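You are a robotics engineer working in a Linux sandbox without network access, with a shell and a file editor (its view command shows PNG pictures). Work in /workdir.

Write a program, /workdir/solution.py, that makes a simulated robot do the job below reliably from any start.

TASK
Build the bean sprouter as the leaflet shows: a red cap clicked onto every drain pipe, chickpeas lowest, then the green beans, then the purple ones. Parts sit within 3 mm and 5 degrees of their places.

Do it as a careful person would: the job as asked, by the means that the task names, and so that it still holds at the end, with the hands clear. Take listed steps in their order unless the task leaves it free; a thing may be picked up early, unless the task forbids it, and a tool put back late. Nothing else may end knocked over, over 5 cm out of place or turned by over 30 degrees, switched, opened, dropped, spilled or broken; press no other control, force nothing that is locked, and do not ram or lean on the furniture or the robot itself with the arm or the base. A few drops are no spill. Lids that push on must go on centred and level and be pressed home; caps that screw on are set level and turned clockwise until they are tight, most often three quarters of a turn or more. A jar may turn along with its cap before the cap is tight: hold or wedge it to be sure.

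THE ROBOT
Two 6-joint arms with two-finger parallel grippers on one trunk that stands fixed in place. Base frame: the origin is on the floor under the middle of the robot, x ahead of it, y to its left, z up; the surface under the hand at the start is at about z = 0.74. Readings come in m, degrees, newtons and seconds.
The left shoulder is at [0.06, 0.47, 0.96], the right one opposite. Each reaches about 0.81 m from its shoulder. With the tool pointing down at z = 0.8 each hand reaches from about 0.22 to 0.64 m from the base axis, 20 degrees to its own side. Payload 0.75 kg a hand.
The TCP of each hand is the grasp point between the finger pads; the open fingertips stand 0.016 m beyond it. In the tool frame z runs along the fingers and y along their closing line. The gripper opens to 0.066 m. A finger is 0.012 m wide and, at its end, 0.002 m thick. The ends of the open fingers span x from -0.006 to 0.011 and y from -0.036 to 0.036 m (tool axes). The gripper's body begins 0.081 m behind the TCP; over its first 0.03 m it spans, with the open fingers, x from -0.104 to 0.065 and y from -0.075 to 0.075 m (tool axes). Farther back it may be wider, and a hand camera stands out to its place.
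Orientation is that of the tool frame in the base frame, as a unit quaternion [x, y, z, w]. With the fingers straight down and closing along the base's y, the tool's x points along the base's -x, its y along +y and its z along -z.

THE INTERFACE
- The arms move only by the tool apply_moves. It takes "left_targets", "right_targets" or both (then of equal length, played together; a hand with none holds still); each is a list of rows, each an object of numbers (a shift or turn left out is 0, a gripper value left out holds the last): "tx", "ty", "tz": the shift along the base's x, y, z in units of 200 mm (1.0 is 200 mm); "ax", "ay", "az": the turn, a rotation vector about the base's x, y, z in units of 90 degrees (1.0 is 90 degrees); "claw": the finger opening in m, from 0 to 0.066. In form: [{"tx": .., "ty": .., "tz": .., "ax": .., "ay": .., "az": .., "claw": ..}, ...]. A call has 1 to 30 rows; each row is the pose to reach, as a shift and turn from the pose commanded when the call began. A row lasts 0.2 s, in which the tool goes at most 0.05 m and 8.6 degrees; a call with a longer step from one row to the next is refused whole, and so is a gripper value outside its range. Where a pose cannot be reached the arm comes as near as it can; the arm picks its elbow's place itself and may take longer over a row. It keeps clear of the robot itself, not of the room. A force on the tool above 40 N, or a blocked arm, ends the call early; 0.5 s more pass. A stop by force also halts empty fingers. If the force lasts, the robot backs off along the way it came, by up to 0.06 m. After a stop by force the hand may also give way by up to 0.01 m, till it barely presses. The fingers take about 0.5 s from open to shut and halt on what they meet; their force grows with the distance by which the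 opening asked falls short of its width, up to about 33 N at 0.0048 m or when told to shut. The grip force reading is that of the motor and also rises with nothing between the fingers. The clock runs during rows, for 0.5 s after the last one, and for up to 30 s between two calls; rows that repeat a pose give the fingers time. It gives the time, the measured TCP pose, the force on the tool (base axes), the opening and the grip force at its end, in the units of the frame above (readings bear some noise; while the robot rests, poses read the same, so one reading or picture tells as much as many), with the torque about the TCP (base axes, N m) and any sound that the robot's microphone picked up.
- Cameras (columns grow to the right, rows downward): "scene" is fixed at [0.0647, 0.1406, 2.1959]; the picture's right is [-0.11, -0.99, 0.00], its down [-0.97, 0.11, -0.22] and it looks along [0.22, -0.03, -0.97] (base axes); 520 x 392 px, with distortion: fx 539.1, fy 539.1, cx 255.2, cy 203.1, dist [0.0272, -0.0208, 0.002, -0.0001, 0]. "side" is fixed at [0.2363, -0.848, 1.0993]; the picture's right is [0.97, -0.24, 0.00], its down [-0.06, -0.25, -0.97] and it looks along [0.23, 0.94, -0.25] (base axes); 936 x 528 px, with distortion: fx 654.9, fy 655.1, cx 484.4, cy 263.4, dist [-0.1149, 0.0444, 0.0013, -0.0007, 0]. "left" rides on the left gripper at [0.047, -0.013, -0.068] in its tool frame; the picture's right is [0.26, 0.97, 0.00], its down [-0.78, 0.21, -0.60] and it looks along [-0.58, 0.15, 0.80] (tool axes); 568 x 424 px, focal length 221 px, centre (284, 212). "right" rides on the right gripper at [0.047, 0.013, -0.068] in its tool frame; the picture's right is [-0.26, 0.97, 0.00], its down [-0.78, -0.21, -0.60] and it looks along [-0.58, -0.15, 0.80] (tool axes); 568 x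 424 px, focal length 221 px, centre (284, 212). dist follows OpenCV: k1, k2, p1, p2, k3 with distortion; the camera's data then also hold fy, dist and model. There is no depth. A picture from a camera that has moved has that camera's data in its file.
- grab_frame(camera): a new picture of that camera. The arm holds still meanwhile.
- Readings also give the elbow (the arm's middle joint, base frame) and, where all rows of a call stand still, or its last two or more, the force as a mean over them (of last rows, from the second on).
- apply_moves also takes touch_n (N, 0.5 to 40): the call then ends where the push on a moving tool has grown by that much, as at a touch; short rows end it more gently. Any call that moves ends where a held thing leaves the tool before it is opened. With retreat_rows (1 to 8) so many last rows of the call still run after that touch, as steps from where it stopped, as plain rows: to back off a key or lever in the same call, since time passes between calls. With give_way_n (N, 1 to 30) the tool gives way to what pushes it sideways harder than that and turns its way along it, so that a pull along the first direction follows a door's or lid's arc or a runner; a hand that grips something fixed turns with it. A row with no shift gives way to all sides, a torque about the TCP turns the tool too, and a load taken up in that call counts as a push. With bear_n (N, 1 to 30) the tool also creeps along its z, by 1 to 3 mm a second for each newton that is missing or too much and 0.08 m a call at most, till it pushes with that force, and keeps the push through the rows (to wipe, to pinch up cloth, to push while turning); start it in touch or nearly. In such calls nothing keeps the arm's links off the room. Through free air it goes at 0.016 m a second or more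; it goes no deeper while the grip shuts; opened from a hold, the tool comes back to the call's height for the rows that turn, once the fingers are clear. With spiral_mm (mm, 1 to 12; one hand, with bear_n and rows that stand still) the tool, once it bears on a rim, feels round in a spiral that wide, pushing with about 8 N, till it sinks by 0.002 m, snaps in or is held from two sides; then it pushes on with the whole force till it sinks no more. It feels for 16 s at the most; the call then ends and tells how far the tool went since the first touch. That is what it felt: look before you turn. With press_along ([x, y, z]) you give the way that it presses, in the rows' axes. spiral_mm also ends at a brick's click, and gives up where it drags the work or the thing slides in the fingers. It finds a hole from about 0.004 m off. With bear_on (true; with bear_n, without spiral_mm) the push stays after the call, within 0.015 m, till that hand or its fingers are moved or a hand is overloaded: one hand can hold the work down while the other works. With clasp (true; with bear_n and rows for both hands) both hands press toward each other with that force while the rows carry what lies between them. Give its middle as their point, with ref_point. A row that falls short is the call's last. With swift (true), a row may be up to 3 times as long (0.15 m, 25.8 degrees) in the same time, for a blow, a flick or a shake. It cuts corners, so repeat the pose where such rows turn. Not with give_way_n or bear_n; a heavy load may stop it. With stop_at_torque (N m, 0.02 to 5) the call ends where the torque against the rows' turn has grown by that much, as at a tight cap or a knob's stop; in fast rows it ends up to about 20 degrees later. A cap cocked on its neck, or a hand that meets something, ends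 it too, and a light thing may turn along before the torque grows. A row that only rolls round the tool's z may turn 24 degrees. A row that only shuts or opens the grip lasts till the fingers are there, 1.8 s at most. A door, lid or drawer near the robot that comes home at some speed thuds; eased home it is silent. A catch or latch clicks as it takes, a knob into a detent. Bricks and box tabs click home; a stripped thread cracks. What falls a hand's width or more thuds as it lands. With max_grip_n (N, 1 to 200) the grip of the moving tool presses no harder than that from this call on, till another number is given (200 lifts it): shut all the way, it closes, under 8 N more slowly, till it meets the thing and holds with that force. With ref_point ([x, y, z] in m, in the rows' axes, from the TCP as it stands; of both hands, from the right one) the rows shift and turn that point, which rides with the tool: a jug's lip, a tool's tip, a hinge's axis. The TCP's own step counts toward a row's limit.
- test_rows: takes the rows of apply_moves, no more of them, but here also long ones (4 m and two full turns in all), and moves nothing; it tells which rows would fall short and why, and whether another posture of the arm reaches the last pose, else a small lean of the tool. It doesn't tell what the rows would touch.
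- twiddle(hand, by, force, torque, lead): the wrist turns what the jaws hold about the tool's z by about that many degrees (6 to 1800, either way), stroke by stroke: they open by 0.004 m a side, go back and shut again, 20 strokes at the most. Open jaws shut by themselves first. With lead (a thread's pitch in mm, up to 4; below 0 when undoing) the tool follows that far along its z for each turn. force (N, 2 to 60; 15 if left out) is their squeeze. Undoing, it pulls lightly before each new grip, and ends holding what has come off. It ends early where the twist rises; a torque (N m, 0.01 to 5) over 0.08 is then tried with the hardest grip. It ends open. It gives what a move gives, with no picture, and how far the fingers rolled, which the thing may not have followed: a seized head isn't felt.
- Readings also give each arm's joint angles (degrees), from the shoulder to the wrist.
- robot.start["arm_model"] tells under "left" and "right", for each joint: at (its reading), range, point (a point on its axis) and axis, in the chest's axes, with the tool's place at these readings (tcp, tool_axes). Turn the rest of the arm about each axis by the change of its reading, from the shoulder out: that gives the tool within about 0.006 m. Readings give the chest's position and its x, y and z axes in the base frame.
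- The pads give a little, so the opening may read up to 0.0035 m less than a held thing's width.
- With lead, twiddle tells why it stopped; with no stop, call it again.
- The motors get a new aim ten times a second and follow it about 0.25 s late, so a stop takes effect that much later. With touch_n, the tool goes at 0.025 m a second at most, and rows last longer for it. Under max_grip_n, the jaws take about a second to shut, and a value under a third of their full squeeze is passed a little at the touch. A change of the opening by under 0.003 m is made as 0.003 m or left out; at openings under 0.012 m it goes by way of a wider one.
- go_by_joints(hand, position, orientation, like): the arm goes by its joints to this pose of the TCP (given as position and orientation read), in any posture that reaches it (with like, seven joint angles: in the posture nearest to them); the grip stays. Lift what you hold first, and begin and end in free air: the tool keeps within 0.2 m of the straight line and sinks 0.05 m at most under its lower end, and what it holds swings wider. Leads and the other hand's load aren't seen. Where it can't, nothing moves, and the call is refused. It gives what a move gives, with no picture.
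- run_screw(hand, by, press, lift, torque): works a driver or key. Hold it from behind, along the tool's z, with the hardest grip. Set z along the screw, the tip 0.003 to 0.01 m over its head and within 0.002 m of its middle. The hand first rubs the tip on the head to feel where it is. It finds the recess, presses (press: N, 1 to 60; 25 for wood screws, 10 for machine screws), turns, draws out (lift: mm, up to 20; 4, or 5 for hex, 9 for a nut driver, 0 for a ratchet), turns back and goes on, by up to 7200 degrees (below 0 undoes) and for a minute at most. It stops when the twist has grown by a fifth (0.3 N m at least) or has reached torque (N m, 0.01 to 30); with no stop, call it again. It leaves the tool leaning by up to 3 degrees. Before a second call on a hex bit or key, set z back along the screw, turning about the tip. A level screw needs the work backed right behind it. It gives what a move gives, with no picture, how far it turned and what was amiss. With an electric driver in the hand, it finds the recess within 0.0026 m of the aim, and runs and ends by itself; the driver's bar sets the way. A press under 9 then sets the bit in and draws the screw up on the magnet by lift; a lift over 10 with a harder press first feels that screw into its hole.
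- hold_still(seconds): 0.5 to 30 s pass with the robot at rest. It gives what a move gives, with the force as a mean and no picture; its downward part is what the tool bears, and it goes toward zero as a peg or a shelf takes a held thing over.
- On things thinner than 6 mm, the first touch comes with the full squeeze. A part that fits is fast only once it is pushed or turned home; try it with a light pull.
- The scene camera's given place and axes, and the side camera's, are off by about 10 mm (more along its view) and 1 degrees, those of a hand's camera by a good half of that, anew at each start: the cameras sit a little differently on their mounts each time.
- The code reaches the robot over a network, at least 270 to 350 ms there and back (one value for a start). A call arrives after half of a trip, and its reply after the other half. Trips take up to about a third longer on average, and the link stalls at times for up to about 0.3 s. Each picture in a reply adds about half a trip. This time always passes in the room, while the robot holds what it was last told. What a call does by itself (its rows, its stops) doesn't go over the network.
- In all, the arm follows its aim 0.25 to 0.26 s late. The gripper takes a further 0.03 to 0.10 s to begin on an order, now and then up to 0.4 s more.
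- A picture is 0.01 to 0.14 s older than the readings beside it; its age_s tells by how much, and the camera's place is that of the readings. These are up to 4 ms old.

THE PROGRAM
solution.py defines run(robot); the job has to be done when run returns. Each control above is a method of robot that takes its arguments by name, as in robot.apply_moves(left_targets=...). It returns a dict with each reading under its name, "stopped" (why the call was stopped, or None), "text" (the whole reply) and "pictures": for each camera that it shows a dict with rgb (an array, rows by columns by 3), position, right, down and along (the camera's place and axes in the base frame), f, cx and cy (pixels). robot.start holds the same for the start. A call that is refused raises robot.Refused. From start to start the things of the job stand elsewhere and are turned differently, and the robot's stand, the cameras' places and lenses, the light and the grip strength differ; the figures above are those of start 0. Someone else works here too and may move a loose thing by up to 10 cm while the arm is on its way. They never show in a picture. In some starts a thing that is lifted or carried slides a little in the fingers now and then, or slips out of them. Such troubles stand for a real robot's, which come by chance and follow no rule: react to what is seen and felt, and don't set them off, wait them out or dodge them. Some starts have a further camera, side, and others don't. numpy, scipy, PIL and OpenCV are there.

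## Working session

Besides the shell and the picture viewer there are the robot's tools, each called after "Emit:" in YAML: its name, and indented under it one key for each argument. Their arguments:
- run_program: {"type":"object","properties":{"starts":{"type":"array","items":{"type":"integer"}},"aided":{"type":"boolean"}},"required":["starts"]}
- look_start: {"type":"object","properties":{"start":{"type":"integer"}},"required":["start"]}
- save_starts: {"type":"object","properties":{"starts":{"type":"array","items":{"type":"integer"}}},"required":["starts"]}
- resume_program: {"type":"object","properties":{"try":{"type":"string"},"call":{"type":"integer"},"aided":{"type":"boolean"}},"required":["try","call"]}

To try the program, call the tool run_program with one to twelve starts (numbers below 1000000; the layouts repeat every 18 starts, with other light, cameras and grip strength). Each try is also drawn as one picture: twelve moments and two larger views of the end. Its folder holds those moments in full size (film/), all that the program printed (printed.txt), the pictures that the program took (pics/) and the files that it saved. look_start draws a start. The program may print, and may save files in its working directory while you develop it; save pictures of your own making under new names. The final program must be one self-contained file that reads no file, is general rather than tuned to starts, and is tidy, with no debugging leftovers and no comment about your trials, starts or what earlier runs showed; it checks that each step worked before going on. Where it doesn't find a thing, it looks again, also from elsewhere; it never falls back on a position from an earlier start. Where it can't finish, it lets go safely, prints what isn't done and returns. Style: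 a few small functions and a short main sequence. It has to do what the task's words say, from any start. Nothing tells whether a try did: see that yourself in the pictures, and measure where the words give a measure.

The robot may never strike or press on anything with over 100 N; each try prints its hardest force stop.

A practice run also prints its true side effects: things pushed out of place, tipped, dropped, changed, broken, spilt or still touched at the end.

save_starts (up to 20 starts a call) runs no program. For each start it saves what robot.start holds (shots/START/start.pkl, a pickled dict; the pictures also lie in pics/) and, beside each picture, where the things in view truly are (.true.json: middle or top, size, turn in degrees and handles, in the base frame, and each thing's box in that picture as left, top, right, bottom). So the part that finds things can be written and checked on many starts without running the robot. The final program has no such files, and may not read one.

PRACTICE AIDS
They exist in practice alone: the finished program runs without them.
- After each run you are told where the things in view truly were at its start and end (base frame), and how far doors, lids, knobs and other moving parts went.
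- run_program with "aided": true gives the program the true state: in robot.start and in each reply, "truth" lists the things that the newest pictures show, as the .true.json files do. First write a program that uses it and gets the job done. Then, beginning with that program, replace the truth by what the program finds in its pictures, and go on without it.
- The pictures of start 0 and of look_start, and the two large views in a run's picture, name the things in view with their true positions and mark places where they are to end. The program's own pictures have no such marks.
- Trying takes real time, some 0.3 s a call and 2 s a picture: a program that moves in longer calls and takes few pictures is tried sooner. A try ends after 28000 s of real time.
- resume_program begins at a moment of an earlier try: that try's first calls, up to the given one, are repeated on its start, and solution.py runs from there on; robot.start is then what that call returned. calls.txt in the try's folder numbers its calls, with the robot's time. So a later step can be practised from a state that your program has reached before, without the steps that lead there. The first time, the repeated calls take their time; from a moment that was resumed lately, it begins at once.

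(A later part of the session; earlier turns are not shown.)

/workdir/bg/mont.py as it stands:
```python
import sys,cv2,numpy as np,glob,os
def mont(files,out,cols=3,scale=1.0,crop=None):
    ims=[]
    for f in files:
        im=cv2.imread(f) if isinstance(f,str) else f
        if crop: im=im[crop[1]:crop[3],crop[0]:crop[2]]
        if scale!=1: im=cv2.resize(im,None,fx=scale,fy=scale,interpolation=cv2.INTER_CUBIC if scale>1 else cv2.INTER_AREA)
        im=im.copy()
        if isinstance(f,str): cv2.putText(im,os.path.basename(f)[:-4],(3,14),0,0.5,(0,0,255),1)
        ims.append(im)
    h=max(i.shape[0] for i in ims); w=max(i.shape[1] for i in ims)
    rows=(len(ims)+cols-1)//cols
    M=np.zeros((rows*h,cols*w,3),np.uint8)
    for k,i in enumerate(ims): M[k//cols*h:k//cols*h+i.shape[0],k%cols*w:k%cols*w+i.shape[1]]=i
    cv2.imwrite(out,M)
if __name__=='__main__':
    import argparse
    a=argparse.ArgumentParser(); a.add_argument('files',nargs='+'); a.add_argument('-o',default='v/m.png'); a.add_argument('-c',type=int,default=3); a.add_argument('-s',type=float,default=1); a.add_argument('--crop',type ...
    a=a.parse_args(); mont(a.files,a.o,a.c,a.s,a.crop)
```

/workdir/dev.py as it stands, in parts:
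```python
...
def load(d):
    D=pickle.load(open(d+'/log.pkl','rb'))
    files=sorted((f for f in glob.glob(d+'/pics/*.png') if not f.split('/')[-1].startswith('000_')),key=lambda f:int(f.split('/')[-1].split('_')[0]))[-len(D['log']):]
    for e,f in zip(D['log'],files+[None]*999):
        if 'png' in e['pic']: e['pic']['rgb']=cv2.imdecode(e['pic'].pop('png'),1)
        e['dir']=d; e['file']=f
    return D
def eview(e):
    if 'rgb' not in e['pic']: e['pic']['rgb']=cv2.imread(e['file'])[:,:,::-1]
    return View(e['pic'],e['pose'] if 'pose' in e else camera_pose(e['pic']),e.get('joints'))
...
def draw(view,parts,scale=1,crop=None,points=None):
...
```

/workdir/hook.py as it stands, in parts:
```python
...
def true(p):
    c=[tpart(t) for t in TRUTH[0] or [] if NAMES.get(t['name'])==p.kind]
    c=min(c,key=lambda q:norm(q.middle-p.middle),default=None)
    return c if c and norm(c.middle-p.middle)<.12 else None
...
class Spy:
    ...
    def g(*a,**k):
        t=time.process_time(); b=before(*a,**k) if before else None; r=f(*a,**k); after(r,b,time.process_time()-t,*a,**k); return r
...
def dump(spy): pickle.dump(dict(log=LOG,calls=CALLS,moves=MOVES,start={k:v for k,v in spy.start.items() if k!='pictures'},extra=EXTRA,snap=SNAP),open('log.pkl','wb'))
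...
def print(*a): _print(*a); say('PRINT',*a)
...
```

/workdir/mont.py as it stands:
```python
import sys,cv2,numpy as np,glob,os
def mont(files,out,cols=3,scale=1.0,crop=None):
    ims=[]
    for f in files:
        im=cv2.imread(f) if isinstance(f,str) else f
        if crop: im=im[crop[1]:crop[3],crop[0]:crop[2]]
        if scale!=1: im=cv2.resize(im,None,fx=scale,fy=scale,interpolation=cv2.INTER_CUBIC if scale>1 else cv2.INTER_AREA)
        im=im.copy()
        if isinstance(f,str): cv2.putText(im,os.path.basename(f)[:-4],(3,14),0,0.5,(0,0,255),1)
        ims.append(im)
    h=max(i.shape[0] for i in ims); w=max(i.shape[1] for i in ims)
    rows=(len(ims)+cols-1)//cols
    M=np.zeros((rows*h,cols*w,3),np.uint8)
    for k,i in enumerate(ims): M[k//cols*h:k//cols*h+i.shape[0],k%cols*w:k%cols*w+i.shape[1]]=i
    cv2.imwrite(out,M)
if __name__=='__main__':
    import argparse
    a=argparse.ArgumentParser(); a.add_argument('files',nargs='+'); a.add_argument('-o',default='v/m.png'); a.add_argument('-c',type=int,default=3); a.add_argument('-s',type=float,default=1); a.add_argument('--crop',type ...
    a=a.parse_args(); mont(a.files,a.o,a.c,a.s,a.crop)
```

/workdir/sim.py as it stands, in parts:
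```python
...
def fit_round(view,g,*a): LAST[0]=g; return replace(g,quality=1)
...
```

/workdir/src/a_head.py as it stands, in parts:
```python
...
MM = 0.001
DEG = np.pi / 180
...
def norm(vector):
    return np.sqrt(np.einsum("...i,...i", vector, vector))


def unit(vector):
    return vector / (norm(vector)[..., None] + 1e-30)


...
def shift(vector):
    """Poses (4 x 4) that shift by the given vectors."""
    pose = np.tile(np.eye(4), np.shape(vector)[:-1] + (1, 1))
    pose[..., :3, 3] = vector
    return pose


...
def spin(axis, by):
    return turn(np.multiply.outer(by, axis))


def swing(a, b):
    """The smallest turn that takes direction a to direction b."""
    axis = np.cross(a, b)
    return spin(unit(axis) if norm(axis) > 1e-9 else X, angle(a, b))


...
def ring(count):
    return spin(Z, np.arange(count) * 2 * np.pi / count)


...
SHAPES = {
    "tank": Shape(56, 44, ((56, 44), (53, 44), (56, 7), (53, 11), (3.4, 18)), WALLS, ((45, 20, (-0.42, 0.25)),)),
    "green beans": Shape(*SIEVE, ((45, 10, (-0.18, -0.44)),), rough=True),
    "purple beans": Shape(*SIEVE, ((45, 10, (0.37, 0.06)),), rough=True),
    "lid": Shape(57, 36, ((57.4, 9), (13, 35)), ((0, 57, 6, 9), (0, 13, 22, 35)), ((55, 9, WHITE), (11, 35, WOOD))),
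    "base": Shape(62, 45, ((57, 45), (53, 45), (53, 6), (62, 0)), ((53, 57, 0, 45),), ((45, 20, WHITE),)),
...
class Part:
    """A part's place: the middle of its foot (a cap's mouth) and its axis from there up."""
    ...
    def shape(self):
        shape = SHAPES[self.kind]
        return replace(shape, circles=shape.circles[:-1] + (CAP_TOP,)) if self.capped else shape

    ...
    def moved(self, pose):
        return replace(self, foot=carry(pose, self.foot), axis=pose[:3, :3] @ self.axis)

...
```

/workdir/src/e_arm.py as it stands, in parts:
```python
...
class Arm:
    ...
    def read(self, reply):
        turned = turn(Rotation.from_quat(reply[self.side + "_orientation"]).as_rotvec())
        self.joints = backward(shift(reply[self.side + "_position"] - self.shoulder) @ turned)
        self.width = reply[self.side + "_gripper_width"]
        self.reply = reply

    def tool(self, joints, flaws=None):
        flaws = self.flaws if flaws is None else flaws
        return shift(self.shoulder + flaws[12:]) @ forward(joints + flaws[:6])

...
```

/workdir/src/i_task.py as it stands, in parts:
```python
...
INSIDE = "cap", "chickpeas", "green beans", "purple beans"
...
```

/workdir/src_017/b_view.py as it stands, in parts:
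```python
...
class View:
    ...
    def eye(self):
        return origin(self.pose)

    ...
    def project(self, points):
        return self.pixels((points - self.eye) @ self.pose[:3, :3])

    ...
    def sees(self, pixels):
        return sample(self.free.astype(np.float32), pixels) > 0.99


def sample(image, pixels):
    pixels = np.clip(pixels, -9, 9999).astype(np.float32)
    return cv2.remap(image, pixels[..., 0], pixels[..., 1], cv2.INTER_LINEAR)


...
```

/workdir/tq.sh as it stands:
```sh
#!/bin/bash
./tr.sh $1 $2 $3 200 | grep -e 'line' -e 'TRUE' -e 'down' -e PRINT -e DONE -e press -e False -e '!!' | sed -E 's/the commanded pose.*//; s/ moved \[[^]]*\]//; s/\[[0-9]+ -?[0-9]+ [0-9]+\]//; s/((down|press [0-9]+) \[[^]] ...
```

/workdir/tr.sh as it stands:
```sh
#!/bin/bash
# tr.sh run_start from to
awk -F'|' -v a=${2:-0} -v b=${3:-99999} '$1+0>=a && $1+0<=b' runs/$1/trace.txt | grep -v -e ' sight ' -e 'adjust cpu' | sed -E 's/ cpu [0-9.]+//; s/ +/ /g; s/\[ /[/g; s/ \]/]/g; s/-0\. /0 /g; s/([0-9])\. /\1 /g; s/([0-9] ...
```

View /workdir/v/m.png

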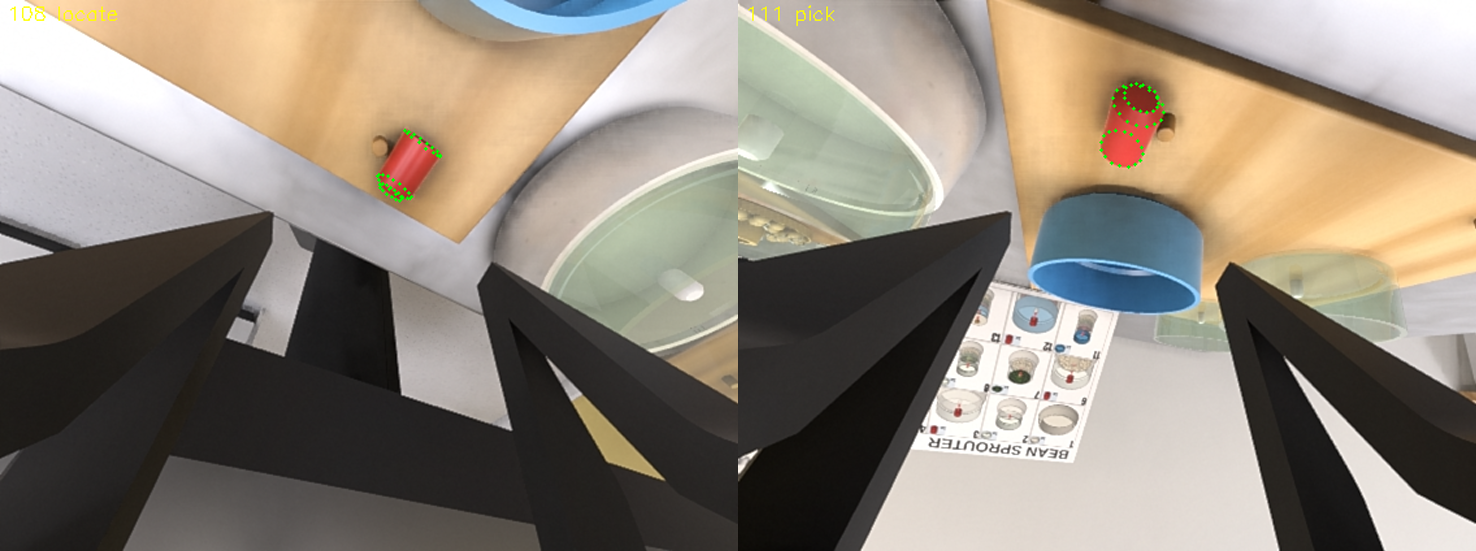

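```bash
cd /workdir && grep -h -B3 -A12 "left the tool" runs/019_start56/trace.txt | sed -E 's/ +/ /g' | cut -c1-150 | head -22; echo; grep -h -B3 -A3 "no way" runs/019_start59/trace.txt | sed -E 's/ +/ /g'| cut -c1-150; for s in 55 56 58 59 63 64 65 68; do echo "$s: False $(grep -c 'False' <(grep -e refit -e line runs/019_start$s/trace.txt)) press $(grep -c press runs/019_start$s/trace.txt) releases $(grep -c release runs/019_start$s/trace.txt) lines $(grep -c line runs/019_start$s/trace.txt) $(grep 'STEP base' runs/019_start$s/trace.txt)"; done; grep -h -e refit -e line runs/019_start5*/trace.txt runs/019_start6[345]/trace.txt | grep False | sed -E 's/ +/ /g' | cut -c1-150
```

```text
247|608 settle 0 [ 0.4 0.5 -0. ] [-0.1 0.1 0.2]
248|611 settle 0 [0.8 0.4 0.4] [-0.1 0.1 0.3]
249|612 grip 0.00 1.60
250|614 !! apply_moves stopped in row 5 (left hand): the held thing left the tool; the commanded pose is now the measured one []
250|614 PRINT tier: the left arm was stopped: stopped in row 5 (left hand): the held thing left the tool; the commanded pose is now the measured one
251|616 grip 12.00 12.10
254|622 refit left False tier [317. 40. 839.] lean 0.0 q 0.00 err [-4.7 -1.6 38. ] tilt 0 moved [0. 0. 0.] TRUE rel [0. 0. 0.] tilt 0 cpu 1.35
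256|628 refit left True tier [316. 56. 826.] lean 6.8 q 0.48 err [-5.8 14.1 25.3] tilt 0 moved [ 1.5 16. -12.6] TRUE rel [0. 0. 0.] tilt 0 cpu 1.46
258|632 refit left True tier [318. 40. 801.] lean 0.2 q 0.58 err [-3.8 -2.3 -0.2] tilt 0 moved [ 1. -0.7 -0.2] TRUE rel [0. 0. 0.] tilt 0 cpu 0.30
258|632 stack moved [ 0.8 -0.7 0. ]
264|645 refit left True tier [600. 447. 775.] lean 13.7 q 0.69 err [-1.3 -7.6 1.8] tilt 13 moved [-0.7 -7.7 13.4] cpu 1.25
264|645 plan tier 0.26 left tilt 14
266|650 refit left True tier [319. 40. 801.] lean 0.1 q 0.61 err [-3.4 -2.5 0.3] tilt 0 moved [ 0.4 -0.1 0.3] TRUE rel [0. 0. 0.] tilt 0 cpu 0.33
266|650 stack moved [ 0.5 -0.1 0. ]
268|655 refit left True tier [600. 448. 775.] lean 13.9 q 0.67 err [-0.8 -7.4 2.1] tilt 13 moved [0.6 0.1 0.3] cpu 0.40
269|658 settle 0 [ 0.9 0.2 -0.5] [ 0.1 0. -0.3]
270|660 settle 0 [ 0.6 -0.3 -0.5] [-0. -0. -0.2]

365|893 refit left True cap [308. 258. 749.] lean 90.0 q 0.81 err [ 2.4 0.7 -0.1] tilt 89 moved [-8.3 1.5 8.9] cpu 2.96
365|893 plan cap 7.00 None None
365|893 plan cap 7.00 None None
365|893 PRINT cap: no way to take the cap
366|901 grip 66.00 66.00
371|912 refit right False cap [ 326. -119. 871.] lean 0.0 q 0.00 err [-2.9 5.1 35. ] tilt 3 moved [0. 0. 0.] TRUE rel [ 0. -3. -34.] tilt 3 cpu 0.09
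373|916 refit right False cap [ 326. -119. 871.] lean 0.0 q 0.00 err [-2.9 5.1 35. ] tilt 3 moved [0. 0. 0.] TRUE rel [ 0. -3. -34.] tilt 3 cpu 0.09
55: False 0 press 14 releases 22 lines 14 61|166 STEP base
56: False 1 press 10 releases 22 lines 14 58|160 STEP base
58: False 0 press 9 releases 18 lines 12 58|165 STEP base
59: False 6 press 6 releases 21 lines 18 58|155 STEP base
63: False 0 press 10 releases 18 lines 12 58|161 STEP base
64: False 1 press 8 releases 19 lines 13 57|150 STEP base
65: False 0 press 12 releases 18 lines 12 60|166 STEP base
68: False 16 press 5 releases 16 lines 10 58|159 STEP base
254|622 refit left False tier [317. 40. 839.] lean 0.0 q 0.00 err [-4.7 -1.6 38. ] tilt 0 moved [0. 0. 0.] TRUE rel [0. 0. 0.] tilt 0 cpu 1.35
231|574 refit left False tier [ 326. -123. 841.] lean 0.4 q 0.59 err [-2.2 1.3 -1.2] tilt 4 moved [0. 0. 0.] TRUE rel [ 1. -1. 41.] tilt 4 cpu 0.29
287|709 line tilt 10 False tier [ 326. -119. 839.] lean 0.6 q 0.43 err [-2.3 5.4 -2.9] tilt 4 moved [ 0.3 -0.6 0.1] TRUE rel [ 2. 1. 34.] tilt 1 est [
292|718 line tilt 11 False tier [ 324. -119. 841.] lean 0.4 q 0.45 err [-4. 5.4 -0.5] tilt 4 moved [ 0.3 -0.4 2.4] TRUE rel [-1. 1. 35.] tilt 1 est [-
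322|786 line tilt 1 False tier [ 325. -117. 842.] lean 0.4 q 0.44 err [-2.9 6. -0.2] tilt 3 moved [ 0.4 -0. 2.8] TRUE rel [ 0. 0. 36.] tilt 2 est [-0.
371|912 refit right False cap [ 326. -119. 871.] lean 0.0 q 0.00 err [-2.9 5.1 35. ] tilt 3 moved [0. 0. 0.] TRUE rel [ 0. -3. -34.] tilt 3 cpu 0.09
373|916 refit right False cap [ 326. -119. 871.] lean 0.0 q 0.00 err [-2.9 5.1 35. ] tilt 3 moved [0. 0. 0.] TRUE rel [ 0. -3. -34.] tilt 3 cpu 0.09
279|677 refit right False tier [387. -76. 839.] lean 0.0 q 0.00 err [-0.5 -6.6 0. ] tilt 0 moved [0. 0. 0.] TRUE rel [0. 0. 0.] tilt 0 cpu 0.33
```

```bash
cd /workdir && ./tq.sh 019_start59 205 470 | cut -c1-100
```

```text
210 l tier l0.5 q 0.55 err [-2.4 4.2 0.8] T [0 0 0] t0
222 line t19 tier l0.2 q 0.48 err [-2.6 2.5 0.4] T [-1 3 77] t3 est [-0.1 3.3 76]
226 down [0.3 -1.1 2.5] F [-0.1, -0.3, -1.0]
231 l False tier l0.4 q 0.59 err [-2.2 1.3 -1.2] T [1 -1 41] t4
234 l tier l2.9 q 0.68 err [-2.1 3.8 -0.9] T [1 -1 41] t4
234 DONE tier real 985
252 down [0.6 0.7 1.4] False
269 down [-0.4 -0.2 0.7] False
276 r tier l0.7 q 0.54 err [-2.5 5.7 -4.2] T [0 0 0] t4
287 line t10 False tier l0.6 q 0.43 err [-2.3 5.4 -2.9] T [2 1 34] t1 est [0.3 0.9 37.1]
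289 r tier l1.9 q 0.59 err [-4.3 5 -0.5] T [0 0 0] t4
292 line t11 False tier l0.4 q 0.45 err [-4 5.4 -0.5] T [-1 1 35] t1 est [-1.2 -0.1 35]
294 down [-0.8 4.4 9.3] False
298 line t10 tier l0.6 q 0.48 err [-3.9 5.5 -0.2] T [0 1 35] t14 est [0.1 -2.3 35.4]
300 down [0.9 -0.2 1.3] False
301 !! apply_moves None ['heard: snap']
301 press 12 [0.7 -0.4 3.1] 17.00
303 DONE cap real 1286
311 r tier l0.5 q 0.54 err [-3.6 5.8 -1.1] T [0 0 0] t3
322 line t1 False tier l0.4 q 0.44 err [-2.9 6 -0.2] T [0 0 36] t2 est [-0.4 -0.1 35.5]
324 r tier l2.3 q 0.60 err [-4.7 5.5 -1.1] T [0 0 0] t3
327 line t1 tier l0.4 q 0.46 err [-3.3 5.8 -0.3] T [-3 1 34] t1 est [-3.3 0.2 34.3]
330 down [1.8 2.1 3] F [-1.2, -1.5, -0.7]
334 r green beans l2.8 q 0.79 err [-4.4 4.9 -1.1] T [1 1 4] t3
334 DONE green beans real 1444
342 l tier l0.4 q 0.48 err [-2.5 3.3 -0.3] T [0 0 0] t3
353 line t22 tier l1.9 q 0.59 err [-2.9 2.4 0.5] T [-1 1 75] t3 est [0 1.8 74.1]
356 down [1 -0.1 2.4] F [2.2, -3.8, 1.0]
360 l tier l2.6 q 0.67 err [-2.1 3.5 -0.6] T [0 3 38] t3
360 DONE tier real 1604
365 PRINT cap: no way to take the cap
371 r False cap l0.0 q 0.00 err [-2.9 5.1 35] T [0 -3 -34] t3
373 r False cap l0.0 q 0.00 err [-2.9 5.1 35] T [0 -3 -34] t3
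375 r tier l1.1 q 0.61 err [-3.8 5 -0.2] T [0 0 0] t3
393 down [1.4 -0.9 0.5] False
401 r tier l1.5 q 0.60 err [-3.8 4.6 -0.6] T [0 0 0] t3
411 line t11 tier l2.5 q 0.62 err [-3.7 4.3 -0.4] T [0 0 33] t1 est [-0.1 1.6 32.8]
413 down [2.6 1.3 8.9] False
417 line t13 tier l2.4 q 0.64 err [-3.9 4.8 0.3] T [-1 2 37] t6 est [-2.2 2.2 36.5]
419 down [1.4 1.5 10] False
423 line t19 tier l2.3 q 0.54 err [-4.5 5.3 -0.6] T [0 4 36] t1 est [0.7 4.2 36.6]
425 down [0.8 0.7 0.4] False
426 press 12 [0.5 0.2 3] False 17.30
427 !! apply_moves None ['heard: snap']
427 press 18 [0.1 0.2 1.6] 17.30
429 DONE cap real 1982
436 r tier l1.7 q 0.59 err [-4.3 5.9 0] T [0 0 0] t3
446 line t1 tier l0.2 q 0.50 err [-0.6 8.7 -4.6] T [-2 2 34] t1 est [-3.8 -1.4 38.6]
449 down [0.7 -0.4 1.9] F [0.9, 0.7, 2.3]
453 r purple beans l1.3 q 0.76 err [-3.3 4.9 0.6] T [1 1 4] t0
453 DONE purple beans real 2137
462 r tier l0.6 q 0.66 err [-3.5 5.6 -0] T [0 0 0] t0
```

```bash
cd /workdir && for s in 55 56 58 59 63 64 65 68; do echo "== $s"; awk '/line /{l=$0} /   down.* F /{d=$0; getline; getline; getline; print l "@" d "@" $0}' runs/019_start$s/trace.txt | sed -E 's/ +/ /g; s/\[ /[/g; s/ \]/]/g; s/^([0-9]+).*line tilt ([0-9]+) (.).* TRUE rel (\[[^]]*\]).* est (\[[^]]*\])@.*down (\[[^]]*\]).*@.*refit (.)[a-z]+ (.)[a-z]+ (....).* lean ([0-9.]+) q ([0-9.]+).*TRUE rel (\[[^]]*\]) (tilt [0-9]+).*/\1 \9 \7 t\2 \3 true\4 est\5 down\6 \8/' | grep -e tier -e tank -e lid | cut -c1-110; done | head -50
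```

```text
== 55
96 tier l t0 T true[-2. 2. 81.5] est[-1.9 1.1 81.] down[1.2 -1.2 1.8] T
198 tier l t1 T true[-2. 1. 81.] est[-1.4 1.2 80.6] down[0.1 -0.3 2.1] T
310 tier l t1 T true[0. 1. 80.] est[0.4 1.1 79.2] down[0.6 0.1 1.5] T
449 tank l t5 T true[0. 1. 79.] est[0.3 0.2 78.9] down[-0.6 -2.1 1.5] T
484 tank l t0 T true[0. 0. 79.] est[-0.6 -0.4 79.5] down[-0.6 -0.6 1.1] T
557 lid  r t21 T true[-1. 0. 72.] est[-0.3 0.2 75.] down[0.5 0.3 4.] T
== 56
92 tier l t3 T true[1. 0. 82.5] est[1.5 -0.9 81.] down[0.9 -0.7 2.] T
127 tier l t2 T true[-1. 5. 80.5] est[0.7 2.2 80.8] down[0.1 -2.2 3.4] T
163 tier l t2 T true[1. 4. 87.5] est[1.9 -0.7 81.2] down[0.1 -0.5 1.4] T
277 tier l t0 T true[1. 1. 71.] est[0.3 2.9 77.9] down[1.6 -1.8 7.5] T
372 tier l t0 T true[0. 0. 77.] est[-0.1 -0.3 76.9] down[1.6 -0.6 1.5] T
469 tank l t1 T true[2. 0. 79.] est[1.7 -0.3 79.3] down[0.3 -0.6 0.7] T
550 lid  r t19 T true[1. 0. 75.] est[-0.1 -0.3 75.5] down[-0.7 0.7 2.9] T
== 58
95 tier l t0 T true[-1. 1. 82.5] est[-1. -0.3 81.3] down[-0.1 -1. 1.8] T
189 tier l t1 T true[-1. 1. 80.] est[-0.2 1.1 80.1] down[0.9 0.2 1.2] T
286 tier l t0 T true[-1. 0. 80.] est[-0.9 -0.9 80.7] down[1. -0.8 1.6] T
379 tank l t0 T true[0. 2. 79.] est[0.8 1.2 78.9] down[-0.1 0.2 1.7] T
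462 lid  r t20 T true[1. -1. 78.] est[0.4 -0.1 77.2] down[-0.6 1.2 0.7] T
== 59
93 tier l t20 T true[1. 3. 81.5] est[0.2 1.4 80.5] down[0.7 -0.6 1.8] T
130 tier r t1 T true[-1. 0. 81.5] est[-0.2 1. 80.4] down[0.1 -0.1 0.7] T
222 tier l t19 T true[-1. 3. 77.] est[-0.1 3.3 76.] down[0.3 -1.1 2.5] F
353 tier l t22 T true[-1. 1. 75.] est[-0. 1.8 74.1] down[1. -0.1 2.4] T
472 tank r t11 T true[0. 0. 81.] est[-0.4 -0.5 80.7] down[-0.6 0.6 0.9] T
554 lid  r t0 T true[-1. 1. 81.] est[-0.5 0.8 80.3] down[0.5 0.9 0.7] T
== 63
95 tier l t0 T true[-1. 1. 80.5] est[-1.5 0.4 80.1] down[0.3 -0.3 1.3] T
209 tier l t0 T true[-1. -1. 80.] est[-1.3 -1. 80.] down[0.6 -0.4 1.3] T
299 tier l t1 T true[-1. 0. 78.] est[-0.8 -0.3 77.] down[1.8 -1.2 4.7] T
390 tank l t0 T true[0. 1. 79.] est[0.5 0.3 78.5] down[1.3 -0.3 1.4] T
464 lid  r t0 T true[0. 0. 78.] est[0.1 -0.5 76.6] down[0.4 0.7 4.4] T
== 64
95 tier l t20 T true[0. 3. 80.5] est[-0.5 1.9 79.9] down[1.5 -1. 1.9] T
133 tier r t1 T true[0. 0. 80.5] est[-0.3 0.2 79.] down[0.2 1. 2.4] T
230 tier l t11 T true[0. 3. 77.] est[0.5 1.9 76.2] down[1. -0.4 4.7] T
344 tier l t22 T true[0. 1. 80.] est[0.7 0.7 79.] down[0.1 -1.7 3.6] T
420 tank l t20 T true[-1. 2. 74.] est[-0.8 1.9 73.] down[0.3 -0.6 1.8] T
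491 lid  r t0 T true[0. -2. 72.] est[0.5 -0.6 74.] down[0.4 -0.2 2.8] T
== 65
93 tier l t0 T true[0. 1. 82.5] est[0. 0.2 81.9] down[-0.1 -0.6 1.2] T
167 tier l t0 T true[0. 0. 81.] est[-0. -0.2 80.4] down[0.2 0.1 -0.] T
262 tier l t0 T true[0. 0. 81.] est[1. 0. 80.8] down[-0.8 -0.7 0.6] T
375 tank l t0 T true[1. -1. 81.] est[0.6 -1. 80.] down[0.5 -0.6 0.3] T
460 lid  r t20 T true[-1. 1. 76.] est[-0.3 0.9 75.6] down[-0.6 -0.4 1.8] T
== 68
94 tier l t0 T true[0. 1. 81.5] est[0.8 -0.4 79.8] down[-0.8 0.8 1.4] T
224 tier l t1 T true[1. 1. 78.] est[0.5 0.4 77.4] down[0.7 -2. 1.] T
```

```bash
cd /workdir && ./tr.sh 019_start59 212 234 | cut -c1-150; for s in 55 56 58 59 63 64 65 68; do grep -E 'held (tier|tank|lid)' runs/019_start$s/trace.txt | sed -E 's/.*held (...).* lean ([0-9.]+) q ([0-9.]+).* tilt ([0-9]+) shift.*/\1 \2\/\4/' | tr '\n' ' ' | sed 's/tie //g'; echo; done
```

```text
213 refit left True tier [534 249 773] lean 13.2 q 0.65 err [-1.6 0.4 0.2] tilt 13 moved [-0.5 -0.3 -0.3] 
214 settle 0 [-0.8 -0.5 1] [0.1 0.2 0]
215 settle 0 [-1 -0.9 -0.4] [0.1 0.1 0.1]
216 grip 0.00 2.40
218 held tier [529 245 830] lean 12.0 q 0.46 err [-1 0 -0.2] tilt 12 shift [4.8 1.4 0] [0.7 -1.1 -0.2] w 2.00
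222 held tier [325 -119 877] lean 1.8 q 0.59 err [-2.2 2.1 -0.7] tilt 3 shift [-0.5 -0.3 1.1] [0.7 -1.5 -0.2] w 2.00
222 stack moved [0 -1.8 0]
222 line tilt 19 True tier [325 -122 801] lean 0.2 q 0.48 err [-2.6 2.5 0.4] tilt 0 moved [0 -1.8 0.4] TRUE rel [-1 3 77] tilt 3 est [-0.1 3.3 76]
224 settle 2 [-0.4 1 -1.2] [0.2 0.1 -0.1]
226 down [0.3 -1.1 2.5] [-0.4 -0.1 0.1] F [-0.1, -0.3, -1.0]
227 grip 16.46 16.00
228 release (([325.9, -122.9, 818.8]), ([0.4, -1.4, 39.8]), 'F', [-0.1, -0.3, -1.0])
231 refit left False tier [326 -123 841] lean 0.4 q 0.59 err [-2.2 1.3 -1.2] tilt 4 moved [0 0 0] TRUE rel [1 -1 41] tilt 4
234 refit left True tier [326 -120 841] lean 2.9 q 0.68 err [-2.1 3.8 -0.9] tilt 4 moved [0.4 1.7 0.3] TRUE rel [1 -1 41] tilt 4
234 DONE tier real 985
234 STEP cap
1.0/1 0.5/0 0.3/0 0.1/1 10.4/10 0.6/1 tan 5.0/0 tan 0.4/5 tan 5.3/6 tan 0.4/1 tan 0.5/0 tan 0.3/1 lid 1.6/0 lid 0.3/1 
2.9/0 0.2/3 3.2/4 1.2/1 1.4/0 2.8/2 4.3/6 0.9/1 2.1/0 1.3/2 13.3/13 0.9/1 0.1/0 0.5/1 tan 1.0/0 tan 0.1/1 lid 0.5/0 lid 0.5/1 
0.9/0 0.3/1 0.7/0 1.1/0 10.5/10 0.1/1 tan 0.4/0 tan 0.3/1 lid 0.8/0 lid 0.1/0 
0.4/0 0.2/1 0.8/1 0.2/0 0.2/1 0.4/1 12.0/12 1.8/3 2.6/0 0.6/3 tan 0.9/0 tan 0.2/1 lid 0.4/0 lid 0.1/0 
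0.3/0 0.4/1 0.5/0 0.3/1 0.3/0 0.5/0 tan 0.2/0 tan 0.1/0 lid 0.2/0 lid 0.8/1 
1.0/1 0.3/0 0.9/1 0.3/1 0.9/0 0.3/1 3.5/0 0.6/3 3.2/0 1.0/3 tan 1.8/1 tan 0.9/0 lid 0.8/0 lid 0.2/0 
0.7/1 0.1/0 0.4/0 0.4/0 0.7/1 0.3/0 tan 0.4/0 tan 0.2/0 lid 0.5/0 lid 0.2/0 
1.2/0 0.5/0 1.0/1 0.3/1 2.4/0 0.8/2 tan 0.2/0 tan 0.8/1 
```

```bash
cd /workdir && export OMP_NUM_THREADS=1 OPENBLAS_NUM_THREADS=1; grep -E 'held (tier|tank)' runs/019_start{55,56,59,64}/trace.txt | sed -E 's/runs.019_start//; s/.trace.txt//; s/\|[0-9]+//; s/ +/ /g; s/\[[0-9. -]+\] lean/l/' | awk '{ if ($5>2.2 && $5<6) print }' | cut -c1-130
cat > t29.py <<'E'
exec(open('dev.py').read())
ims=[]
for a in sys.argv[1:]:
    if '_' in a: D=load('runs/'+a); L=D['log']; continue
    i=[e['n'] for e in L].index(int(a)); e=L[i]; v=eview(e); g=Part(**e['held']).moved(e['tool']); f=fit_round(v,g,(3*MM,3*MM,.05))
    ims+=[draw(v,[g],1),draw(v,[f],1)]; print(a,g.lean/DEG,f.lean/DEG,f.quality)
mont(ims,'v/m.png',2,1.2)
E
```

```text
55:446 held tank l 5.0 q 0.68 err [-1. 1.6 0.1] tilt 0 shift [4.3 1.3 1.7] [-2. -4.3 0.2] w 2.20
55:463 held tank l 5.3 q 0.65 err [-1.1 1.3 0.1] tilt 6 shift [ 1.4 -0.2 0.7] [-0.6 0.3 0. ] w 2.50
56:89 held tier l 2.9 q 0.55 err [-1.7 -6.1 1.2] tilt 0 shift [ 4.2 -0.6 0.7] [-2.3 -1.6 0.1] w 2.30
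56:106 held tier l 3.2 q 0.59 err [-3.4 -2.5 -0.7] tilt 4 shift [1.9 0.1 1.5] [ 0.4 -0.2 0. ] w 1.60
56:127 held tier l 2.8 q 0.45 err [-0.8 -6.2 1.3] tilt 2 shift [-0.1 0.8 0.2] [-1.8 -2.3 0.2] w 1.60
56:142 held tier l 4.3 q 0.59 err [-2.8 -1.5 -0.8] tilt 6 shift [-0.2 0.7 1.2] [ 0.7 -0.8 0. ] w 2.00
59:350 held tier l 2.6 q 0.60 err [-1.4 1.2 -0.2] tilt 0 shift [ 2.8 0.5 -0.4] [-2.1 -0.5 0.8] w 1.70
64:226 held tier l 3.5 q 0.62 err [-0.5 -5.9 -1.6] tilt 0 shift [2.1 0. 0.2] [-1.5 -2.2 0.3] w 2.40
64:340 held tier l 3.2 q 0.59 err [-1.8 -4.7 -0.5] tilt 0 shift [ 2. -0.4 1. ] [-2.4 -1.2 1. ] w 2.40
```

```bash
cd /workdir && export OMP_NUM_THREADS=1 OPENBLAS_NUM_THREADS=1; python3 t29.py 019_start55 446 019_start64 226
```

```text
446 0.3846211864294149 5.049947423086937 0.6770552201704545
226 0.8473348549661014 3.4979606591483963 0.6209178210393479
```

View /workdir/v/m.png

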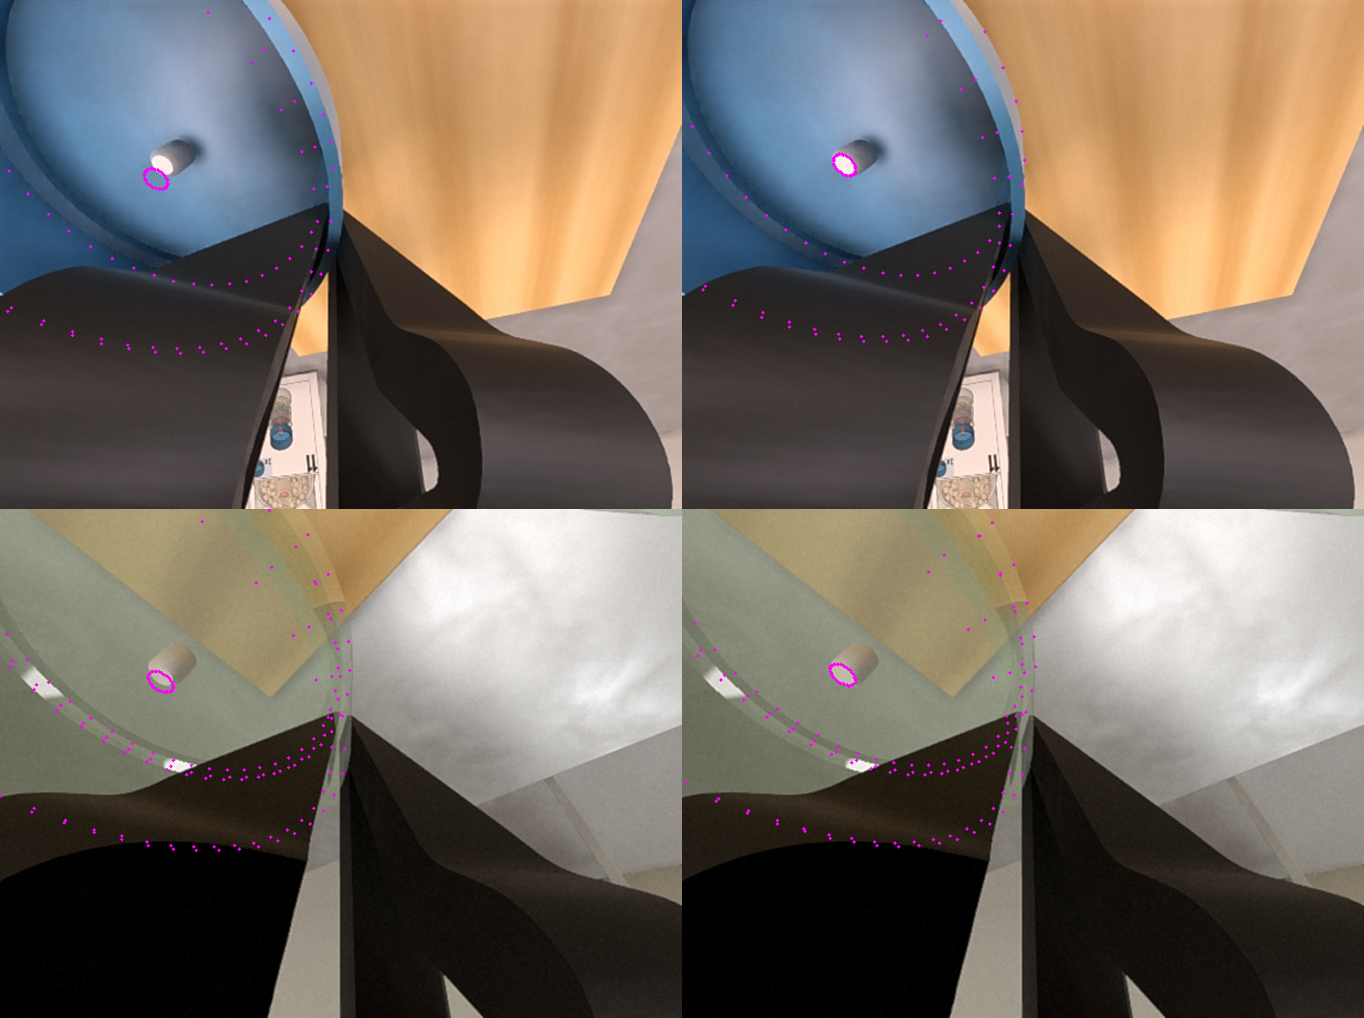

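```bash
cd /workdir && export OMP_NUM_THREADS=1 OPENBLAS_NUM_THREADS=1; cat > t30.py <<'E'
exec(open('dev.py').read())
H=[]
for r in sorted(glob.glob('runs/019_*'))+['runs/017_start0','runs/017_start7']:
    L=load(r)['log']
    for i,e in enumerate(L):
        if e.get('held') and e['tag']=='pick' and e['held']['kind']!='cap' and L[i-1].get('fit'):
            p=L[i-1]; TRUTH[0]=p['truth']; f0=Part(**p['fit']); t0=true(f0); TRUTH[0]=e['truth']; g=Part(**e['held']).moved(e['tool']); t=true(g)
            if t and t0 and t.quality<=1 and g.kind!='base': H.append((r[14:],e,g,t.moved(shift(f0.middle-t0.middle))))
def test(name,f,kinds):
    R={}
    for r,e,g,t in H:
        if g.kind in kinds:
            fit=f(eview(e),g); R.setdefault(g.kind if g.kind not in INSIDE else 'sieve',[]).append([fit.lean/DEG,norm((fit.foot-t.foot)[:2])/MM,(fit.foot-t.foot)[2]/MM,fit.quality*100])
    for k,r in R.items():
        r=np.array(r); print('%-8s %-5s'%(name,k),len(r),'lean',np.percentile(r[:,0],[50,90,100]),'xy',np.percentile(r[:,1],[50,90,100]),'z',np.percentile(r[:,2],[0,50,100]),'q',np.percentile(r[:,3],[0,10,50]))
if __name__=='__main__':
    ALL=('tier','tank','lid')+INSIDE
    test('guess',lambda v,g:g,ALL)
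    for l in (2.9,1,.4): test('l%.1f'%l,lambda v,g:fit_round(v,g,(3*MM,2*MM if l<2 else 3*MM,l*DEG)),ALL)
E
time python3 t30.py
```

```text
guess    tier  30 lean [0.5 0.9 1.2] xy [2.6 4.7 6.1] z [-0.6  0.1  4.8] q [62.3 64.3 69.3]
guess    sieve 40 lean [0.5 1.2 1.5] xy [1.  1.9 2.2] z [-3.8 -0.1  0.5] q [69.3 72.9 80.2]
guess    tank  11 lean [0.5 0.6 0.6] xy [2.1 4.9 5. ] z [-0.7  0.1  1.2] q [71.3 78.  80.1]
guess    lid   9 lean [0.6 0.8 0.8] xy [0.7 1.  1. ] z [-0.3  0.2  0.6] q [71.1 72.3 78.5]
l2.9     tier  30 lean [0.9 2.4 3.5] xy [0.6 2.9 3.9] z [-6.8 -0.5  0.7] q [50.5 52.2 57.6]
l2.9     sieve 40 lean [0.8 1.7 2.3] xy [0.7 1.7 2.1] z [-1.5  0.7  5.1] q [48.1 54.9 65.7]
l2.9     tank  11 lean [0.4 1.8 5. ] xy [0.7 1.5 1.9] z [-1.6 -0.2  1.1] q [52.8 54.8 61.6]
l2.9     lid   9 lean [0.7 0.9 1.3] xy [0.6 0.9 1.2] z [0.  0.5 0.9] q [59.5 61.2 67.4]
l1.0     tier  30 lean [0.5 1.  2.9] xy [0.6 1.6 3.5] z [-6.3 -0.2  0.8] q [48.4 50.1 57.4]
l1.0     sieve 40 lean [0.6 1.2 1.3] xy [0.6 1.4 1.8] z [-0.8  0.7  2.4] q [40.3 55.2 64.7]
l1.0     tank  11 lean [0.4 0.9 1.6] xy [0.7 1.3 1.5] z [-1.  -0.2  1. ] q [45.6 51.8 58.7]
l1.0     lid   9 lean [0.7 0.7 0.8] xy [0.5 0.9 1.2] z [0.  0.5 0.9] q [61.8 64.8 68.2]
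l0.4     tier  30 lean [0.6 0.9 1.2] xy [0.5 1.  1.6] z [-1.9 -0.1  0.6] q [47.7 49.7 56.1]
l0.4     sieve 40 lean [0.5 1.2 1.5] xy [0.7 1.4 1.8] z [-1.7  0.6  3.4] q [33.5 54.7 62.5]
l0.4     tank  11 lean [0.4 0.7 0.8] xy [0.6 1.2 1.5] z [-1.1 -0.1  1.1] q [47.7 52.3 57.4]
l0.4     lid   9 lean [0.6 0.8 0.8] xy [0.5 0.9 1.3] z [0.  0.5 0.9] q [62.1 63.  68.7]
real	1m9.426s
user	1m8.099s
sys	0m1.919s
```

```bash
cd /workdir && export OMP_NUM_THREADS=1 OPENBLAS_NUM_THREADS=1; cat > t31.py <<'E'
exec(open('t30.py').read().split("if __name__")[0])
rng=np.random.default_rng(0); OUT=[]
for r,e,g,t in H:
    v=eview(e); tool=e['tool']
    for slip in (0,1,2):
        m=np.eye(4) if slip==0 else tool@shift(np.r_[rng.normal()*3,0,rng.uniform(-8,0)]*MM)@inv(tool) if slip==1 else tool@shift(6*MM*Z)@spin(Y,rng.choice([-1,1])*rng.uniform(3,10)*DEG)@shift(-6*MM*Z)@inv(tool)
        gg=g.moved(m); fits=[fit_round(v,gg,s) for s in((3*MM,3*MM,.4*DEG),(7*MM,7*MM,.4*DEG),(6*MM,6*MM,5*DEG))]
        OUT.append((g.kind if g.kind not in INSIDE else 'sieve',slip,[[f.lean/DEG,norm((f.foot-t.foot)[:2])/MM,abs(f.foot-t.foot)[2]/MM,f.quality] for f in fits]))
pickle.dump(OUT,open('v/held.pkl','wb'))
E
cat > t32.py <<'E'
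import pickle,numpy as np
np.set_printoptions(precision=1,suppress=True); OUT=pickle.load(open('v/held.pkl','rb'))
for name,bonus in(('m.06',[0,-.03,-.06]),('m.10',[0,-.04,-.1]),('two',[0,-9,-.08])):
  for k in('tier','tank','sieve','lid'):
    s=''
    for slip in(0,1,2):
        r=np.array([np.array(f)[(np.array(f)[:,3]+bonus).argmax()] for kk,sl,f in OUT if kk==k and sl==slip])
        s+=' | bad %2d/%d l%.1f xy%.1f q%.2f'%(((r[:,0]>2.5)|(r[:,1]>2.5)|(r[:,2]>4)).sum(),len(r),r[:,0].max(),r[:,1].max(),r[:,3].min())
    print(name,k,s)
E
time python3 t31.py; python3 t32.py
```

```text
m.06 tier  | bad  4/30 l3.2 xy6.5 q0.50 | bad  2/30 l3.5 xy4.3 q0.46 | bad 10/30 l8.9 xy4.5 q0.50
m.06 tank  | bad  0/11 l0.8 xy2.3 q0.50 | bad  0/11 l1.2 xy2.3 q0.52 | bad  4/11 l10.1 xy4.1 q0.52
m.06 sieve  | bad  1/40 l3.0 xy2.1 q0.49 | bad  3/40 l11.5 xy5.4 q0.46 | bad  8/40 l7.5 xy7.7 q0.45
m.06 lid  | bad  0/9 l0.8 xy1.3 q0.61 | bad  0/9 l0.8 xy1.3 q0.63 | bad  0/9 l2.2 xy1.2 q0.61
m.10 tier  | bad  3/30 l1.2 xy6.5 q0.50 | bad  1/30 l1.2 xy4.3 q0.46 | bad 16/30 l10.2 xy5.2 q0.43
m.10 tank  | bad  0/11 l0.8 xy2.3 q0.50 | bad  0/11 l0.8 xy2.3 q0.52 | bad  6/11 l10.1 xy4.1 q0.52
m.10 sieve  | bad  1/40 l1.6 xy2.1 q0.46 | bad  3/40 l11.5 xy5.4 q0.44 | bad  8/40 l7.5 xy7.7 q0.40
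m.10 lid  | bad  0/9 l0.8 xy1.3 q0.61 | bad  0/9 l0.8 xy1.3 q0.63 | bad  0/9 l2.4 xy1.6 q0.59
two tier  | bad  3/30 l1.2 xy6.5 q0.50 | bad  3/30 l4.0 xy11.0 q0.35 | bad 11/30 l9.5 xy4.5 q0.48
two tank  | bad  0/11 l0.8 xy1.5 q0.47 | bad  0/11 l0.8 xy1.5 q0.47 | bad  6/11 l10.1 xy4.1 q0.52
two sieve  | bad  1/40 l3.0 xy2.1 q0.49 | bad  3/40 l11.5 xy5.4 q0.44 | bad  8/40 l7.5 xy7.7 q0.45
two lid  | bad  0/9 l0.8 xy1.3 q0.61 | bad  0/9 l0.8 xy1.3 q0.63 | bad  0/9 l2.4 xy1.6 q0.59
real	3m28.328s
user	3m28.776s
sys	0m2.434s
```

```bash
cd /workdir && export OMP_NUM_THREADS=1 OPENBLAS_NUM_THREADS=1; cat > t33.py <<'E'
"""edge strength over (r,z) for the bowls"""
exec(open('t30.py').read().split("if __name__")[0])
rs,zs=np.arange(44,60,.25),np.arange(-4,16,.5); ims=[]
def profile(v,p):
    out=(swing(Z,p.axis)@ring(120))[:,:3,0]; P=p.foot+(rs[None,:,None,None]*out+zs[:,None,None,None]*p.axis)*MM
    uv=v.project(P); n=unit(v.project(P+1e-4*np.cross(p.axis,out))-uv)[...,::-1]*[1,-1]; im=cv2.GaussianBlur(v.rgb,(0,0),.6); f=lambda x:x.reshape(-1,120,2)
    g=(sample(im,f(uv+.5*n))-sample(im,f(uv-.5*n))); g=norm(ndimage.uniform_filter1d(g,5,axis=1,mode='wrap')); ok=v.sees(f(uv))
    if p.kind=='tank': ok&=((v.eye-p.foot)@out.T<56*MM)[None]
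    return ((g/(g+p.shape.contrast))*ok).sum(1).reshape(len(zs),-1),ok.sum(1).reshape(len(zs),-1)
for kind in('tank','tier'):
    for mode in('held','loose'):
        A=B=0
        if mode=='held': todo=[(e,fit_round(eview(e),g,(3*MM,2*MM,.4*DEG))) for r,e,g,t in H if g.kind==kind]
        else: todo=[(e,Part(**e['fit'])) for r in sorted(glob.glob('runs/019_*')) for e in load(r)['log'] if e.get('fit') and e['ok' if 'ok' in e else 'n']==True and e['fit']['kind']==kind and e['fit']['foot'][2]<.76 and e['fit']['axis'][2]>.999]
        for e,p in todo: a,b=profile(eview(e),p); A=A+a; B=B+b
        M=A/np.maximum(B,1); im=cv2.applyColorMap((255*(M-M.min())/np.ptp(M)).astype(np.uint8)[::-1],cv2.COLORMAP_JET); im=cv2.resize(im,None,fx=8,fy=10,interpolation=cv2.INTER_NEAREST)
        for r in range(44,60,2): cv2.putText(im,str(r),(int((r-44)*32),395),0,.4,(255,255,255),1)
        for z in range(-4,16,2): cv2.putText(im,str(z),(0,int(400-(z+4)*20)-2),0,.4,(255,255,255),1)
        for r,z in SHAPES[kind].circles: cv2.circle(im,(int((r-44)*32+4),int(400-(z+4)*20-5)),4,(0,0,0),2)
        cv2.putText(im,'%s %s %d'%(kind,mode,len(todo)),(40,15),0,.5,(255,255,255),1); ims.append(im)
mont(ims,'v/m.png',2,1)
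E
time python3 t33.py
```

```text
real	0m27.500s
user	0m26.061s
sys	0m2.216s
```

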